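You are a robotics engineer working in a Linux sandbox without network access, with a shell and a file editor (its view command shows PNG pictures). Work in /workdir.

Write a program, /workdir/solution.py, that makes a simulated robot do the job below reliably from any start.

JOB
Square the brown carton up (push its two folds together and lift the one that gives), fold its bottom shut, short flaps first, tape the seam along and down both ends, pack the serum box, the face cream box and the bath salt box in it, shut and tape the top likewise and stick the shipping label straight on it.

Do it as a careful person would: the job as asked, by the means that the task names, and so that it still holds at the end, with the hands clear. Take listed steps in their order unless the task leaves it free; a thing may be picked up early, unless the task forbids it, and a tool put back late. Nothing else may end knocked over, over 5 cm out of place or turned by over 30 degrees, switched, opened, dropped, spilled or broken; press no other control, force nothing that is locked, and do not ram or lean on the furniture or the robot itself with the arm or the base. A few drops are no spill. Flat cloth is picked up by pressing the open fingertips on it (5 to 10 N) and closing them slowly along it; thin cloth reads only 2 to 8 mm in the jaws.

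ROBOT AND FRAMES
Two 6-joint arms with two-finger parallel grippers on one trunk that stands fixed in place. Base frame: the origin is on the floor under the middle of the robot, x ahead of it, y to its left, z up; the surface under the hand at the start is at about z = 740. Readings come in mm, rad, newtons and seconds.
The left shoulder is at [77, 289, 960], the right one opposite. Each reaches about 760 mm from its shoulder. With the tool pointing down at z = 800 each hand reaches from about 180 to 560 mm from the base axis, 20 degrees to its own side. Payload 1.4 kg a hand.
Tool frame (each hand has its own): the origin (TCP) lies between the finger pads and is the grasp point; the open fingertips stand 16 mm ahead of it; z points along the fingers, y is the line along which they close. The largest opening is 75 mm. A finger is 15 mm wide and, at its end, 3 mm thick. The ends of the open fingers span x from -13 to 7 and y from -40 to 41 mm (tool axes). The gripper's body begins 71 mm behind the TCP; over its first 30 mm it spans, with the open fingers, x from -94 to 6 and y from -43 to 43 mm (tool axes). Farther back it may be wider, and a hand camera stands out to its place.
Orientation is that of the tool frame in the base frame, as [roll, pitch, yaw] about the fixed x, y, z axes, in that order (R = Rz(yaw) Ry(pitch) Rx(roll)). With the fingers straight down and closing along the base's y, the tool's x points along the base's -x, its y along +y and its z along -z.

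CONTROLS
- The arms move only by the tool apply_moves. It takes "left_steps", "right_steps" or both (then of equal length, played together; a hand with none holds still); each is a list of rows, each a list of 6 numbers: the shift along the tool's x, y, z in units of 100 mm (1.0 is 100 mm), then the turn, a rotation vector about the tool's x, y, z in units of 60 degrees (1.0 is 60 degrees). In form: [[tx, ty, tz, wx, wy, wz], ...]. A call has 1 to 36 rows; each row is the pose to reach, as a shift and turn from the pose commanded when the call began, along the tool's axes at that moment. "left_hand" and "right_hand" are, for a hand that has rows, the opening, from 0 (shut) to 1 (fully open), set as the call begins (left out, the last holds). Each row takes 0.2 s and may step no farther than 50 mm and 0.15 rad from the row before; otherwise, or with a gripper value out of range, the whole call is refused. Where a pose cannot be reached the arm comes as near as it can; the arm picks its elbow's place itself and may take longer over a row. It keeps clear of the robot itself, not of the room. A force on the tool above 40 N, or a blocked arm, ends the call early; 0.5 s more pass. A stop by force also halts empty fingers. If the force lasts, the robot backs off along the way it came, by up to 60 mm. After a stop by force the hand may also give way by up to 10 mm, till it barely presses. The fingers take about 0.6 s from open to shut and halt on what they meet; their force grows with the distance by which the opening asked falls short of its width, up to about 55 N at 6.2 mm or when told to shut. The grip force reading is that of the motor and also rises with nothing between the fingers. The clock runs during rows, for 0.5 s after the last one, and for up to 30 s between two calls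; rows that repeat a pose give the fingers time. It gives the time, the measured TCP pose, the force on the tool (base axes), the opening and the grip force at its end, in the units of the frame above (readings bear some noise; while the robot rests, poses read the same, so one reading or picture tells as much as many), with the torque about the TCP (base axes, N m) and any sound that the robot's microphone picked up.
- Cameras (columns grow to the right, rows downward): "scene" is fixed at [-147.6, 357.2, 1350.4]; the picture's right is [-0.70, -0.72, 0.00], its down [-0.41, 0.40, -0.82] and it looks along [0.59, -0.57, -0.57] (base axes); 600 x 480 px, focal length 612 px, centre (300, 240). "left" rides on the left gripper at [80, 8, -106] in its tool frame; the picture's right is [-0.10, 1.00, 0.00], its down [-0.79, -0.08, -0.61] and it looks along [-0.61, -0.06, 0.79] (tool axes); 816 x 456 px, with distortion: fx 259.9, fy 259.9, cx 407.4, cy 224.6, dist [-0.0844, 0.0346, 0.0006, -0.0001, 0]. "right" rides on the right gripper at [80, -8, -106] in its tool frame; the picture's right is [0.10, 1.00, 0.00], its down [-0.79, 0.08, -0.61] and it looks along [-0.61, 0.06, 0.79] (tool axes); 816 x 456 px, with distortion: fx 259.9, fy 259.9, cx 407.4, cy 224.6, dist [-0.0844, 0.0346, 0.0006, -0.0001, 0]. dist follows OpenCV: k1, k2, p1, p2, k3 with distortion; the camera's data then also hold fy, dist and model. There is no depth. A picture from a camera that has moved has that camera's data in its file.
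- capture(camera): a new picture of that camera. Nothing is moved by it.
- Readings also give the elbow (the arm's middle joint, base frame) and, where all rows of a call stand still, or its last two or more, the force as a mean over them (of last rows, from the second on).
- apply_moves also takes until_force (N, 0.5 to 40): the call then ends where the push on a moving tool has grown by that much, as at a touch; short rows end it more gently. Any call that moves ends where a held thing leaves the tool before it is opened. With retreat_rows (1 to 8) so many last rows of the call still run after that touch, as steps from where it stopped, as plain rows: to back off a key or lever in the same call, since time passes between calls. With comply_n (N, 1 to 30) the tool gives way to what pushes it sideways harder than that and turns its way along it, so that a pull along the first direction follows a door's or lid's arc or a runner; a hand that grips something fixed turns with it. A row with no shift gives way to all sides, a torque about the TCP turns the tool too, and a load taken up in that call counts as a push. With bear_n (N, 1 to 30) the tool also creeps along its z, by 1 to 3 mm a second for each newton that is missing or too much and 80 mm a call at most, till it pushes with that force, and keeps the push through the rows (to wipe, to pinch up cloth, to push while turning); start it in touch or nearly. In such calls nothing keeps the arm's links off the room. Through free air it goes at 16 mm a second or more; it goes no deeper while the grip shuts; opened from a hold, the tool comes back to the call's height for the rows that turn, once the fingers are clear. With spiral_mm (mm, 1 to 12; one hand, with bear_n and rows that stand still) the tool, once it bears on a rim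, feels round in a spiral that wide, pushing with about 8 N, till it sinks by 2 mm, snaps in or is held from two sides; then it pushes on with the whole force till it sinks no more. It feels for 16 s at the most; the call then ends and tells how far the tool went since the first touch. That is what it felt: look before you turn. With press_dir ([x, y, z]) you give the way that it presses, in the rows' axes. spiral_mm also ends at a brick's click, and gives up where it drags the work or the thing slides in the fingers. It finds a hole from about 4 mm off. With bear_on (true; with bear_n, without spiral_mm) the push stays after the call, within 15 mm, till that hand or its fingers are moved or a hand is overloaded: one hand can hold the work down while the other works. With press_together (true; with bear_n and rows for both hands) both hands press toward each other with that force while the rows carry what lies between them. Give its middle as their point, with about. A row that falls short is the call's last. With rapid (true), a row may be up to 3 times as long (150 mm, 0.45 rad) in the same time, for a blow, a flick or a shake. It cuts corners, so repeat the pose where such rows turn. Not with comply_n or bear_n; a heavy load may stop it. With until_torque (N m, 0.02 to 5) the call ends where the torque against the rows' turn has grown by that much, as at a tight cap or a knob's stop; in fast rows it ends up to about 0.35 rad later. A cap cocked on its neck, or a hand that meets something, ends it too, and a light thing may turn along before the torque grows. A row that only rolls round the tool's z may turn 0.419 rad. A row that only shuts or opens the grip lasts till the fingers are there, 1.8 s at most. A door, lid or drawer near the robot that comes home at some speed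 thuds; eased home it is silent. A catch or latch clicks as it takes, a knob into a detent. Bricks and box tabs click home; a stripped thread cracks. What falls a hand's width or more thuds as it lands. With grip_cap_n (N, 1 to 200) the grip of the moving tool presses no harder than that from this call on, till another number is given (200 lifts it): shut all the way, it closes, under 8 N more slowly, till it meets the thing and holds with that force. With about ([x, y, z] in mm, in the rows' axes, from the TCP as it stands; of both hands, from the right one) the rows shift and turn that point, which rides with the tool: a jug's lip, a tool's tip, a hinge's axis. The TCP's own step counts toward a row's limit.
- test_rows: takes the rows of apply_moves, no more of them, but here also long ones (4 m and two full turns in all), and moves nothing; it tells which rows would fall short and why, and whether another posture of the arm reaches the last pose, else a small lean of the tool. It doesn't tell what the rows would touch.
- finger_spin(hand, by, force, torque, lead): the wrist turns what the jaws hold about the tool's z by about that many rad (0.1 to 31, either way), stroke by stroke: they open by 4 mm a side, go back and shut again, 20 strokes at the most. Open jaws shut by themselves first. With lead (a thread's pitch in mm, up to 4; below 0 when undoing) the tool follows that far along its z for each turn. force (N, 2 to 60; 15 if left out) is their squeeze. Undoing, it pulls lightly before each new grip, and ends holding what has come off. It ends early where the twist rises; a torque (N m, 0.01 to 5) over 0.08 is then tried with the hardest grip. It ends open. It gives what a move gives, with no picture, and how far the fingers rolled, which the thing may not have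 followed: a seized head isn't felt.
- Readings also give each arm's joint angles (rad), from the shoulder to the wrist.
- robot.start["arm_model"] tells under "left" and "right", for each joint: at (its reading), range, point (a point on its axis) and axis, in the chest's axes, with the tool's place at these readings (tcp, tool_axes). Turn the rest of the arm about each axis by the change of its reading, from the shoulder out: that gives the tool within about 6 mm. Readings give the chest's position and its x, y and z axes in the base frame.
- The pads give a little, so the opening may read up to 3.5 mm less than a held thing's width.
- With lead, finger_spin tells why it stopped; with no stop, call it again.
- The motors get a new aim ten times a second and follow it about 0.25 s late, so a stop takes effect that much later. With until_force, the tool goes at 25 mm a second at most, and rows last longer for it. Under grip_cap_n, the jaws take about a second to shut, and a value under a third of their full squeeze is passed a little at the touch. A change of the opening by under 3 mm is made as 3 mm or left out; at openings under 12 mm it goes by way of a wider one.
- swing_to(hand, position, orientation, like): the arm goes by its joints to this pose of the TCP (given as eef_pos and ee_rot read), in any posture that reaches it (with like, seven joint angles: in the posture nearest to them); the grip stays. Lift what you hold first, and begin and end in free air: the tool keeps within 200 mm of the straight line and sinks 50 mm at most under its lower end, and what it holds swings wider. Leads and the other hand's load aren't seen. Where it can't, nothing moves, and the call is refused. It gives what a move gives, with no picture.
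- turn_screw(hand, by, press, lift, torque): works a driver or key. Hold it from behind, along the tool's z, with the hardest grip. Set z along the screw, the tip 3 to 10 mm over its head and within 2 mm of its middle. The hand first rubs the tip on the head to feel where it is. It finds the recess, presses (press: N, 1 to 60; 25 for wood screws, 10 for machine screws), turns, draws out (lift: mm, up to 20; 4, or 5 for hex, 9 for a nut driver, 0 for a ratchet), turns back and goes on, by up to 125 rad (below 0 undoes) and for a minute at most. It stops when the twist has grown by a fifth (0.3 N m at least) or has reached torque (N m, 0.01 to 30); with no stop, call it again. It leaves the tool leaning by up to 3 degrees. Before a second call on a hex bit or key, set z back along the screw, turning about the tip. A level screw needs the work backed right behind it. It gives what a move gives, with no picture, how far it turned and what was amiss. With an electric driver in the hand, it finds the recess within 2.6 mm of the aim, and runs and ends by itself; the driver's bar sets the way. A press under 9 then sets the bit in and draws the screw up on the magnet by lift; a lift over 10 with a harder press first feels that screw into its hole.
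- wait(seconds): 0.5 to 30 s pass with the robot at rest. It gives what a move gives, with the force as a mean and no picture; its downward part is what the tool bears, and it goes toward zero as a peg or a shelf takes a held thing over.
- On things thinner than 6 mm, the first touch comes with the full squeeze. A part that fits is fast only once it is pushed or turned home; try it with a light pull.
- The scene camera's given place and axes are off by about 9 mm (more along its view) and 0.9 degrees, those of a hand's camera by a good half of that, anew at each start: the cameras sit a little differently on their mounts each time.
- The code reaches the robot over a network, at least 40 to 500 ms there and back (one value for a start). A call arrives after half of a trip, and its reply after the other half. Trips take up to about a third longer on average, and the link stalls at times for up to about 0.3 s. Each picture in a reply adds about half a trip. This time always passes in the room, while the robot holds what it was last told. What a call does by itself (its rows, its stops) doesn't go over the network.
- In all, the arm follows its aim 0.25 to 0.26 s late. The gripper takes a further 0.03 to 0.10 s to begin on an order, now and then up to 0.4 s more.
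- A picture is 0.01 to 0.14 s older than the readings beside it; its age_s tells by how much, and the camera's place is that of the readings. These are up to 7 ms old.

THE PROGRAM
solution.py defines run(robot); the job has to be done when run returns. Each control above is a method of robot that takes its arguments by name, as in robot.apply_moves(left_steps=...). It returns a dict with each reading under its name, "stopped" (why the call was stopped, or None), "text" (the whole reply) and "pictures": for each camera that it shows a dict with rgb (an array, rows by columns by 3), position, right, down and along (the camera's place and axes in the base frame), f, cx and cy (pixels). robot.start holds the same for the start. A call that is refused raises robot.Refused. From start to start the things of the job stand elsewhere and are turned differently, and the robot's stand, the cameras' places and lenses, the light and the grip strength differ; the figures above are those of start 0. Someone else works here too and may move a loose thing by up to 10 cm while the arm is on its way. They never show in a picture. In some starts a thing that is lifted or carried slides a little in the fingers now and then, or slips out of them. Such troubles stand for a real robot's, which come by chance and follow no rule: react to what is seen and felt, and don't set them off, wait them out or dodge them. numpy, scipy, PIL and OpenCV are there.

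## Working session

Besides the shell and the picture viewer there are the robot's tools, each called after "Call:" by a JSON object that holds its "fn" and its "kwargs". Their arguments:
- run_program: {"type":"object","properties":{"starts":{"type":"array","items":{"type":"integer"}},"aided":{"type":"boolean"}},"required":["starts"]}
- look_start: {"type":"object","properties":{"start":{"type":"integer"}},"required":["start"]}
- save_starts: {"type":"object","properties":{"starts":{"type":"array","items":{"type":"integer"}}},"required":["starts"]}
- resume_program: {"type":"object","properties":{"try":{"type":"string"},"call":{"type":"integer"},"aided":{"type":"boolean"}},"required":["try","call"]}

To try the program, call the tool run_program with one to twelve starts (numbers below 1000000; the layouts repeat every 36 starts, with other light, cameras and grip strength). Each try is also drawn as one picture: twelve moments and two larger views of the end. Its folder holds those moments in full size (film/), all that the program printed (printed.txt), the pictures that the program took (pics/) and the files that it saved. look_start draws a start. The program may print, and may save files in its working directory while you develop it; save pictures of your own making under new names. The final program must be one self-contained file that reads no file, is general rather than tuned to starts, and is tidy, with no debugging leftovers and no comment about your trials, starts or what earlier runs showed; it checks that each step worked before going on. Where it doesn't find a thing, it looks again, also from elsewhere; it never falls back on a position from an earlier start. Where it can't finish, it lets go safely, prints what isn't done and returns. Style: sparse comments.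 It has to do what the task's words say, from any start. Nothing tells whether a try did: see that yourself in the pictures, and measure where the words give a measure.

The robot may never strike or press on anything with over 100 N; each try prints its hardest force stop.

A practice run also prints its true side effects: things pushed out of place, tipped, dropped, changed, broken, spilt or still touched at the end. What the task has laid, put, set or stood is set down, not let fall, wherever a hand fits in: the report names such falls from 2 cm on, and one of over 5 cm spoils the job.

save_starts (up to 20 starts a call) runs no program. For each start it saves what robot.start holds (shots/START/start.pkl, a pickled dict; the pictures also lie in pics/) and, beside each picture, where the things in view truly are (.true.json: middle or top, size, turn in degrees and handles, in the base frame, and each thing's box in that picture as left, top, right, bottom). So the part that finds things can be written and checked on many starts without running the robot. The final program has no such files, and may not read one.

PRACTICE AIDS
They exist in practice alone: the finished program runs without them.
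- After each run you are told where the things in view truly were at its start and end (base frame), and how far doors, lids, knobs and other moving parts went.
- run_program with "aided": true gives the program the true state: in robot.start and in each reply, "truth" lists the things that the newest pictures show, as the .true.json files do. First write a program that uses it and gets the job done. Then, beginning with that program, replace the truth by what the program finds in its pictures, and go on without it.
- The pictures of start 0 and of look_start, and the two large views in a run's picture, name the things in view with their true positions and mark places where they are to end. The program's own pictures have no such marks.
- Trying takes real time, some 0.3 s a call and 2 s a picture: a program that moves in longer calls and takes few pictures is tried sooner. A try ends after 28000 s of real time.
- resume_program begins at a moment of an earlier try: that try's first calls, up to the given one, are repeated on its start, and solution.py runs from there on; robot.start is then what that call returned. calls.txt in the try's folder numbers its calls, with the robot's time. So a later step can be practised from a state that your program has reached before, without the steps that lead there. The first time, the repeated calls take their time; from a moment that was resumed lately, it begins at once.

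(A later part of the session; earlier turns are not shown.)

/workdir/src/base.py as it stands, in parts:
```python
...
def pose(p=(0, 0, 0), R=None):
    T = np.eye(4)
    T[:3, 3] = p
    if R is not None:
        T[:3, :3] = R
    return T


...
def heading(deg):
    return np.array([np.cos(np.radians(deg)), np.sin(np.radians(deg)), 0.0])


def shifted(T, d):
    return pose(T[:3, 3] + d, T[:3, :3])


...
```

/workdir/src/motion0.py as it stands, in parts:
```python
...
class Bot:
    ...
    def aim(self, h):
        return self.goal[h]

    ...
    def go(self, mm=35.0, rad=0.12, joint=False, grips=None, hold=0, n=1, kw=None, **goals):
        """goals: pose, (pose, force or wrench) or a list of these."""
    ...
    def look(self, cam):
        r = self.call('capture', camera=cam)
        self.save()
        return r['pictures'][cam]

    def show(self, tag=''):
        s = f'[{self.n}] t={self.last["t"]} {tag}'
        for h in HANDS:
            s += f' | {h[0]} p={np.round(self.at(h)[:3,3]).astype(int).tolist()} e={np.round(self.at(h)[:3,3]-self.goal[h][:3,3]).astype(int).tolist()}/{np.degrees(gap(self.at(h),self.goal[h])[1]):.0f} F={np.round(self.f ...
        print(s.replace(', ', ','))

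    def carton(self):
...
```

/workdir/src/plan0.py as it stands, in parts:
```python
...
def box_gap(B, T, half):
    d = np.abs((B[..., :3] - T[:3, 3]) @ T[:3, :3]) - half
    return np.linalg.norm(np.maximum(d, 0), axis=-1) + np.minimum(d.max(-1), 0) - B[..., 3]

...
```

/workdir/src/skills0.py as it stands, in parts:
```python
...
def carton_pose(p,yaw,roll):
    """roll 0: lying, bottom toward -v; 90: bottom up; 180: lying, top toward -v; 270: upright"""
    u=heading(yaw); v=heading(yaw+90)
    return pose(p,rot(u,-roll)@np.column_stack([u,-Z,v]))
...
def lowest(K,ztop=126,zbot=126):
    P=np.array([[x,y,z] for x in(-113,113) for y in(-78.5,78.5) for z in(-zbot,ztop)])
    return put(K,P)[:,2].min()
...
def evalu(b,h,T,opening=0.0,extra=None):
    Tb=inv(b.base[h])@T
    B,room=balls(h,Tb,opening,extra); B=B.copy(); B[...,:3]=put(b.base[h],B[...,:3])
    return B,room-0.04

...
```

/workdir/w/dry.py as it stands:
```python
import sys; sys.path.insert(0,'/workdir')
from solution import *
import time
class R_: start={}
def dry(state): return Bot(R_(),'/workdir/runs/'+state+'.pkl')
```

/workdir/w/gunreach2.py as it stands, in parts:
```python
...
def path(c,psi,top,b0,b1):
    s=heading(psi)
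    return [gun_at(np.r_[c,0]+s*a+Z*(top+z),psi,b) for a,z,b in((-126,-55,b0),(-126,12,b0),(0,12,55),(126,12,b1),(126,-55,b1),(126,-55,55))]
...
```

```bash
cd /workdir; cat >> src/skills0.py <<'E'

BODY=[(pose([0,0,700]),np.array([135,360,200.])),(pose([60,300,950]),np.array([60,60,60.])),(pose([60,-300,950]),np.array([60,60,60.]))]
def flap_grip(c,yaw,roll,pitch,gam,flip,du,bent=0,lift=0):
    u=heading(yaw); v=heading(yaw+90); R=rot(u,-roll)
    p=R@(du*u-50.5*v+76.75*Z+rot(u,bent)@(-66*v))
    z0=rot(u,-pitch)@v; n=rot(u,-pitch)@Z
    z=rot(n,gam)@z0; y=n*flip
    K=carton_pose([0,0,0],yaw,roll)
    return pose(np.r_[c,740+lift-lowest(K)]+p,np.column_stack([np.cross(y,z),y,z]))
def tip_up(b,h,c0,y0,c1,y1,bent=0):
    c0,c1=np.array(c0,float),np.array(c1,float)
    C=[(g,f,du) for g in(-30,-15,0,15,30) for f in(1,-1) for du in(-15,0,15) if g*f>=-15]
    keys=((0,22,bent,0),(15,30,0,0),(35,42,0,10),(60,62,0,12),(88,82,0,14),(90,84,0,-2))
    T=np.array([[flap_grip(c0+(c1-c0)*r/90,y0+(y1-y0)*r/90,r,p,*k,be,l) for r,p,be,l in keys] for k in C])
    T=np.concatenate([T[:,:1]@pose([0,0,-55]),T],1)
    B,room=evalu(b,h,T,20)
    cl=np.min([box_gap(B[...,:-3,:],*x).min(-1) for x in BODY],0)
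    s=np.minimum(room/0.3,cl/30); i=np.argmax(s.min(1)); print('tip_up',s[i].round(1),C[i])
    return list(T[i])
E
cat > solution.py <<'E'
import sys; sys.path.insert(0,'/workdir/src')
from skills0 import *
def run(robot):
    b=Bot(robot,'/workdir/runs/021_start19/state63.pkl')
    T=tip_up(b,'right',(406,-133),-76,(410,-150),-65,15)
    b.go(joint=True,grips={'right':0.6},right=shifted(T[0],60*Z),left=shifted(b.aim('left'),np.array([0,90,30.])))
    b.go(right=T[:2],hold=2); b.show('at'); b.look('right')
    b.go(right=T[1],grips={'right':0},hold=4,kw=dict(grip_cap_n=25)); b.show('shut'); b.look('right'); b.carton()
    b.go(right=T[2:5],mm=20,hold=1); b.show('60'); b.look('left'); b.carton()
    b.go(right=T[5:],mm=15,hold=2); b.show('90'); b.look('left'); b.carton()
    b.go(right=T[-1],grips={'right':0.4},hold=2)
    b.go(right=T[-1]@pose([0,0,-45])); b.show('off'); b.look('left'); b.carton(); b.look('scene')
E
python3 - <<'E'
exec(open('/workdir/w/dry.py').read())
b=dry('021_start19/state63')
T=tip_up(b,'right',(406,-133),-76,(410,-150),-65,15)
for t in T: print(t[:3,3].round(),t[:3,2].round(2),t[:3,0].round(2))
E
```

```text
tip_up [-0.3 -0.4  1.1  2.5  1.7  0.3  0.3] (-15, -1, 15)
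[ 248. -173.  898.] [ 0.93 -0.03 -0.36] [ 0.  -1.   0.1]
[ 299. -175.  878.] [ 0.93 -0.03 -0.36] [ 0.  -1.   0.1]
[ 322. -176.  953.] [ 0.88 -0.02 -0.48] [ 0.05 -0.99  0.13]
[ 363. -170. 1016.] [ 0.76 -0.02 -0.65] [ 0.12 -0.98  0.17]
[ 422. -155. 1040.] [ 0.52 -0.08 -0.85] [ 0.24 -0.94  0.23]
[ 482. -133. 1002.] [ 0.23 -0.18 -0.96] [ 0.37 -0.89  0.26]
[ 486. -131.  980.] [ 0.2  -0.19 -0.96] [ 0.38 -0.89  0.26]
```

```bash
cd /workdir; echo ------; cat solution.py; ls; ls src w runs
```

```text
------
import sys; sys.path.insert(0,'/workdir/src')
from skills0 import *
def run(robot):
    b=Bot(robot,'/workdir/runs/021_start19/state63.pkl')
    T=tip_up(b,'right',(406,-133),-76,(410,-150),-65,15)
    b.go(joint=True,grips={'right':0.6},right=shifted(T[0],60*Z),left=shifted(b.aim('left'),np.array([0,90,30.])))
    b.go(right=T[:2],hold=2); b.show('at'); b.look('right')
    b.go(right=T[1],grips={'right':0},hold=4,kw=dict(grip_cap_n=25)); b.show('shut'); b.look('right'); b.carton()
    b.go(right=T[2:5],mm=20,hold=1); b.show('60'); b.look('left'); b.carton()
    b.go(right=T[5:],mm=15,hold=2); b.show('90'); b.look('left'); b.carton()
    b.go(right=T[-1],grips={'right':0.4},hold=2)
    b.go(right=T[-1]@pose([0,0,-45])); b.show('off'); b.look('left'); b.carton(); b.look('scene')
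pics
runs
shots
solution.py
src
start0
w
runs:
003_start3
004_start31
005_start31
006_start19
007_start19
008_start19
009_start19
010_start19
011_start19
012_start19
013_start19
014_start19
015_start19
016_start19
017_start19
018_start19
019_start19
020_start19
021_start19
022_start19
023_start19
024_start19
025_start19
026_start19
027_start19
028_start19
029_start19
030_start19
031_start19
032_start19
033_start19
034_start19

src:
__pycache__
base.py
cam0.py
motion0.py
plan0.py
skills0.py

w:
__pycache__
a.png
b.png
ba.pkl
ba.py
c.png
cal19.py
crop.py
dry.py
edgefit0.py
edges0.py
exp_cal.py
fg.py
fit.pkl
fit_left.pkl
fit_right.pkl
fiterr.py
fiterr2.py
fiterr3.py
gunreach.py
gunreach2.py
handv.py
kin0.py
last.sh
lay.py
mask_left.png
mask_right.png
mont.py
mount.py
sfm.pkl
sfm.py
sq.py
stiff.py
stiff2.py
stiff3.py
t_kin.py
tab.py
tab2.py
truecams.pkl
```

```bash
cd /workdir; cat src/base.py; echo -------; cat src/motion0.py
```

```text
import numpy as np
import cv2
from scipy.spatial.transform import Rotation

HANDS = ("left", "right")
SIDE = {"left": 1.0, "right": -1.0}
X, Y, Z = np.eye(3)
Q_LO = np.array([-2.583, -1.536, 0.035, -1.536, 0.035, -2.059])
Q_HI = np.array([3.019, 2.059, 3.054, 1.536, 3.107, 2.059])
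UPPER, FORE, FORE_BEND = 264.0, float(np.hypot(245.0, 60.0)), float(np.arctan2(60.0, 245.0))
WRIST, HAND_LEN, HAND_OFF = 74.0, 166.3, 44.0


def unit(v):
    v = np.asarray(v, float)
    return v / np.linalg.norm(v)


def rot(axis, deg):
    return Rotation.from_rotvec(unit(axis) * np.radians(deg)).as_matrix()


def rotvec(R):
    return Rotation.from_matrix(R).as_rotvec()


def pose(p=(0, 0, 0), R=None):
    T = np.eye(4)
    T[:3, 3] = p
    if R is not None:
        T[:3, :3] = R
    return T


def inv(T):
    return pose(-T[:3, :3].T @ T[:3, 3], T[:3, :3].T)


def put(T, pts):
    return np.asarray(pts, float) @ T[:3, :3].T + T[:3, 3]


def frame(z, x):
    """Tool axes with the fingers along z and the camera's side as near to x as can be."""
    z = unit(z)
    x = unit(np.asarray(x, float) - z * np.dot(x, z))
    return np.column_stack([x, np.cross(z, x), z])


def heading(deg):
    return np.array([np.cos(np.radians(deg)), np.sin(np.radians(deg)), 0.0])


def shifted(T, d):
    return pose(T[:3, 3] + d, T[:3, :3])


def turned(T, point, axis, deg):
    R = rot(axis, deg)
    return pose(point + R @ (T[:3, 3] - point), R @ T[:3, :3])


def blend(A, B, s):
    R = A[:3, :3] @ Rotation.from_rotvec(s * rotvec(A[:3, :3].T @ B[:3, :3])).as_matrix()
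    return pose(A[:3, 3] + s * (B[:3, 3] - A[:3, 3]), R)


def gap(A, B):
    return np.linalg.norm(B[:3, 3] - A[:3, 3]), np.linalg.norm(rotvec(A[:3, :3].T @ B[:3, :3]))


def links(hand, q):
    """Points on the six joint axes, the axes, and the tool's pose."""
    s = SIDE[hand]
    yaw = -s * q[0]
    e, n = np.array([np.cos(yaw), np.sin(yaw), 0.0]), np.array([-np.sin(yaw), np.cos(yaw), 0.0])
    root = np.array([60.0, 300.0 * s, 960.0])
    a2, a3, a4 = q[1], q[1] + q[2] - FORE_BEND, q[1] + q[2] + q[3]
    shoulder = root + 20.0 * e
    elbow = shoulder + UPPER * (np.sin(a2) * e + np.cos(a2) * Z)
    wrist = elbow + FORE * (np.sin(a3) * e + np.cos(a3) * Z)
    d = np.sin(a4) * e + np.cos(a4) * Z
    k = np.cross(d, n)
    centre = wrist + WRIST * d
    b = s * (q[4] - np.pi / 2)
    z, y0 = np.cos(b) * d + np.sin(b) * n, np.cos(b) * n - np.sin(b) * d
    x0 = np.cross(y0, z)
    c = -s * q[5]
    x = np.cos(c) * x0 + np.sin(c) * y0
    T = pose(centre + HAND_LEN * z + HAND_OFF * x, np.column_stack([x, np.cross(z, x), z]))
    return np.array([root, shoulder, elbow, wrist, centre, centre]), np.array([-s * Z, n, n, n, s * k, -s * z]), T


def fk(hand, q):
    return links(hand, q)[2]


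def ik(hand, T):
    """Joint angles for a tool pose and their least distance to a limit (below 0: out of reach)."""
    s = SIDE[hand]
    x, z = T[:3, 0], T[:3, 2]
    v = T[:3, 3] - HAND_LEN * z - HAND_OFF * x - np.array([60.0, 300.0 * s, 960.0])
    yaw = np.arctan2(v[1], v[0])
    e, n = np.array([np.cos(yaw), np.sin(yaw), 0.0]), np.array([-np.sin(yaw), np.cos(yaw), 0.0])
    b = np.arcsin(np.clip(z @ n, -1, 1))
    a4 = np.arctan2(z @ e, z[2]) % (2 * np.pi)
    d = np.sin(a4) * e + np.cos(a4) * Z
    r, h = v @ e - 20.0 - WRIST * np.sin(a4), v[2] - WRIST * np.cos(a4)
    reach = np.hypot(r, h)
    bend = np.arccos(np.clip((reach ** 2 - UPPER ** 2 - FORE ** 2) / (2 * UPPER * FORE), -1, 1))
    a2 = np.arctan2(r, h) - np.arctan2(FORE * np.sin(bend), UPPER + FORE * np.cos(bend))
    y0 = np.cos(b) * n - np.sin(b) * d
    c = np.arctan2(x @ y0, x @ np.cross(y0, z))
    q3 = bend + FORE_BEND
    q = np.array([-s * yaw, a2, q3, a4 - a2 - q3, np.pi / 2 + s * b, -s * c])
    room = min(np.min(q - Q_LO), np.min(Q_HI - q), (UPPER + FORE - 4.0 - reach) / 100.0)
    return q, room
-------
from base import *
import pickle, os, sys
sys.path.insert(0,'/workdir/w')


def line(A, B, mm=30.0, rad=0.12):
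    d, a = gap(A, B)
    n = max(1, int(np.ceil(max(d / mm, a / rad))))
    return [blend(A, B, (i + 1) / n) for i in range(n)]


STIFF = np.array([80.0, 80, 80, 10, 10, 10])
FRICTION = np.array([.005, .012, .011, .010, .008, .007])
KEEP = ('cmd', 'n', 'mem', 'goal', 'load', 'play', 'qgoal', 'trim', 'carry')


class Bot:
    def __init__(self, robot, state=None):
        import cal19
        self.robot = robot
        self.base, self.off, self.mnt = cal19.BASE, cal19.OFF, cal19.MNT
        self.log = []
        self.n = 0
        self.mem = {}
        self.truth = {t['name']: t for t in robot.start.get('truth', [])}
        if state:
            s = pickle.load(open(state, 'rb'))
            self.note(s['last'])
            self.cmd = s['cmd']
        else:
            s = {}
            self.note(robot.start)
            self.cmd = {h: self.read[h].copy() for h in HANDS}
        self.goal = {h: self.true(h, self.cmd[h]) for h in HANDS}
        self.qgoal = dict(self.q)
        self.load, self.play, self.trim = ({h: np.zeros(6) for h in HANDS} for _ in range(3))
        self.carry = {h: (0.0, np.zeros(3)) for h in HANDS}
        self.__dict__.update({k: s[k] for k in KEEP if k in s})

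    def true(self, h, T):
        return self.base[h] @ fk(h, ik(h, T)[0] + self.off[h])

    def joints(self, h, T):
        q, room = ik(h, inv(self.base[h]) @ T)
        return q - self.off[h], room

    def raw(self, h, T):
        return fk(h, self.joints(h, T)[0])

    def aim(self, h):
        return self.goal[h]

    def at(self, h):
        return self.base[h] @ fk(h, self.q[h] + self.off[h])

    def note(self, r):
        if 'left_eef_pos' in r:
            self.last = r
            self.read = {h: pose(r[h + '_eef_pos'], Rotation.from_euler('xyz', r[h + '_ee_rot']).as_matrix()) for h in HANDS}
            self.q = {h: np.delete(r[h + '_joint angles'], 2) for h in HANDS}
            self.force = {h: np.array(r.get(h + '_mean force', r[h + '_contact_force']), float) for h in HANDS}
            self.opening = {h: r[h + '_opening'] for h in HANDS}
        if r.get('truth'):
            self.truth = {t['name']: t for t in r['truth']}

    def save(self):
        pickle.dump(dict({k: getattr(self, k) for k in KEEP}, last={k: v for k, v in self.last.items() if k != 'pictures'}), open(f'state{self.n}.pkl', 'wb'))
        pickle.dump(self.log[-1], open(f'log{self.n}.pkl', 'wb'))

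    def call(self, name, **kw):
        r = getattr(self.robot, name)(**kw)
        self.n += 1
        self.note(r)
        self.log.append(dict(n=self.n, name=name, kw=kw, r=r, cmd=dict(self.cmd), q=dict(self.q)))
        return r

    def raw_rows(self, h, steps):
        out, A = [], self.cmd[h]
        for T, W in steps:
            q = self.joints(h, T)[0]
            self.play[h] = np.clip(self.play[h] + 1.5 * (q - self.qgoal[h]), -FRICTION, FRICTION)
            self.qgoal[h] = q
            P, ax, _ = links(h, q)
            tau = np.cross(ax, (T[:3, 3] - P) / 1000) @ W[:3] + ax @ W[3:]
            tau = tau + self.carry[h][0] * np.cross(ax, (put(T, self.carry[h][1]) - P) / 1000)[:, 2]
            out.append(fk(h, np.clip(q + self.play[h] + self.trim[h] + tau / STIFF, Q_LO + .01, Q_HI - .01)))
        return out

    def rows(self, paths, grips=None, hold=0, **kw):
        grips = dict(grips or {})
        for h in grips:
            paths.setdefault(h, [(self.goal[h], self.load[h])])
        for h, p in paths.items():
            self.goal[h], self.load[h] = p[-1]
        n = max(len(p) for p in paths.values()) + hold
        raw = {h: [self.cmd[h]] + self.raw_rows(h, p + [p[-1]] * (n - len(p))) for h, p in paths.items()}
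        paths = {h: [] for h in raw}
        for i in range(n):
            k = max(len(line(p[i], p[i + 1], 49.0, 0.148)) for p in raw.values())
            for h, p in raw.items():
                paths[h] += [blend(p[i], p[i + 1], (j + 1) / k) for j in range(k)]
        n = max(len(p) for p in paths.values())
        for i in range(0, n, 36):
            args = dict(kw)
            for h, p in paths.items():
                D = [inv(self.cmd[h]) @ T for T in p[i:i + 36]]
                args[h + '_steps'] = [[*map(float, T[:3, 3] / 100), *map(float, rotvec(T[:3, :3]) / (np.pi / 3))] for T in D]
                if h in grips and i == 0:
                    args[h + '_hand'] = float(grips[h])
            r = self.call('apply_moves', **args)
            short = 'out of reach' in r['text']
            for h, p in paths.items():
                self.cmd[h] = p[min(i + 35, n - 1)]
                if r['stopped'] or short or 'bear_n' in kw:
                    self.cmd[h], self.goal[h], self.load[h] = self.read[h].copy(), self.at(h), np.zeros(6)
            extra = [l for l in r['text'].split('\n') if not l.startswith(('left_', 'right_', 'chest', 't:')) and 'allow a turn' not in l]
            if r['stopped'] or extra:
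                print('   #', self.n, r['stopped'], extra)
            self.save()
            if r['stopped'] or short:
                break
        return r

    def joint_line(self, h, A, B, mm=45.0, rad=0.14):
        qa, qb = self.joints(h, A)[0] + self.off[h], self.joints(h, B)[0] + self.off[h]
        n = 1
        while True:
            P = [self.base[h] @ fk(h, qa + (qb - qa) * i / n) for i in range(n + 1)]
            g = np.array([gap(a, b) for a, b in zip(P, P[1:])]).max(0)
            if g[0] <= mm and g[1] <= rad:
                return P[1:]
            n += 1

    def go(self, mm=35.0, rad=0.12, joint=False, grips=None, hold=0, n=1, kw=None, **goals):
        """goals: pose, (pose, force or wrench) or a list of these."""
        paths = {}
        for h, G in goals.items():
            G = G if isinstance(G, list) else [G]
            A, W0, P = self.goal[h], self.load[h], []
            for B in G:
                B, W = B if isinstance(B, tuple) else (B, np.zeros(6))
                W = np.r_[W, np.zeros(6 - len(W))]
                L = self.joint_line(h, A, B) if joint else line(A, B, mm, rad)
                if len(L) < n:
                    L = [blend(A, B, (i + 1) / n) for i in range(n)]
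                P += [(T, W0 + (W - W0) * (i + 1) / len(L)) for i, T in enumerate(L)]
                A, W0 = B, W
            k = int(np.argmin([self.joints(h, T)[1] for T, _ in P]))
            q, room = self.joints(h, P[k][0])
            if room < 0:
                print('   ! out of reach', h, k, round(room, 3), np.round(q, 2))
            paths[h] = P
        return self.rows(paths, grips, hold, **(kw or {}))

    def wrench(self, h):
        """Force the hand exerts, by the joints' lag."""
        P, ax, T = links(h, self.q[h])
        tau = (ik(h, self.cmd[h])[0] - self.q[h] - self.play[h])
        tau = tau - self.carry[h][0] * np.cross(ax, (put(T, self.carry[h][1]) - P) / 1000)[:, 2] / STIFF
        Jv = np.cross(ax, (T[:3, 3] - P) / 1000)
        return np.linalg.lstsq(Jv / STIFF[:, None], tau, rcond=None)[0]

    def look(self, cam):
        r = self.call('capture', camera=cam)
        self.save()
        return r['pictures'][cam]

    def show(self, tag=''):
        s = f'[{self.n}] t={self.last["t"]} {tag}'
        for h in HANDS:
            s += f' | {h[0]} p={np.round(self.at(h)[:3,3]).astype(int).tolist()} e={np.round(self.at(h)[:3,3]-self.goal[h][:3,3]).astype(int).tolist()}/{np.degrees(gap(self.at(h),self.goal[h])[1]):.0f} F={np.round(self.force[h]).astype(int).tolist()} W={np.round(self.wrench(h)).astype(int).tolist()} o={self.opening[h]}'
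        print(s.replace(', ', ','))

    def carton(self):
        s = ''
        for k, t in sorted(self.truth.items()):
            if 'now' in t:
                s += ''.join(w[0] for w in k.split()[2:]) + f"={t['now']:.0f} "
            elif k in ('brown carton', 'red tape gun'):
                s += f"{k.split()[-1]} {t['centre']} yaw {t['yaw']} tilt {t['tilt']} "
        print('    ', s)


def tool(p, az, tilt=0.0, roll=0.0):
    """Fingers tilted from straight down toward the heading az; the camera on the side away from az."""
    e = heading(az)
    z = np.sin(np.radians(tilt)) * e - np.cos(np.radians(tilt)) * Z
    x = -np.cos(np.radians(tilt)) * e - np.sin(np.radians(tilt)) * Z
    return pose(p, frame(z, x) @ rot(Z, roll))


def tipped(tip, R):
    """Tool pose that puts the middle of the fingertips at tip."""
    return pose(np.asarray(tip, float) - R @ np.array([-3.0, 0, 16.0]), R)


ROLLER = np.array([141.5, -50.5, 29.0])


def gun_at(p, psi, beta):
    s = heading(psi); b = np.radians(beta)
    gx = -(np.cos(b) * s + np.sin(b) * Z); gz = np.cross(Z, s)
    R = np.column_stack([gx, np.cross(gz, gx), gz])
    return pose(p - R @ ROLLER, R)
```

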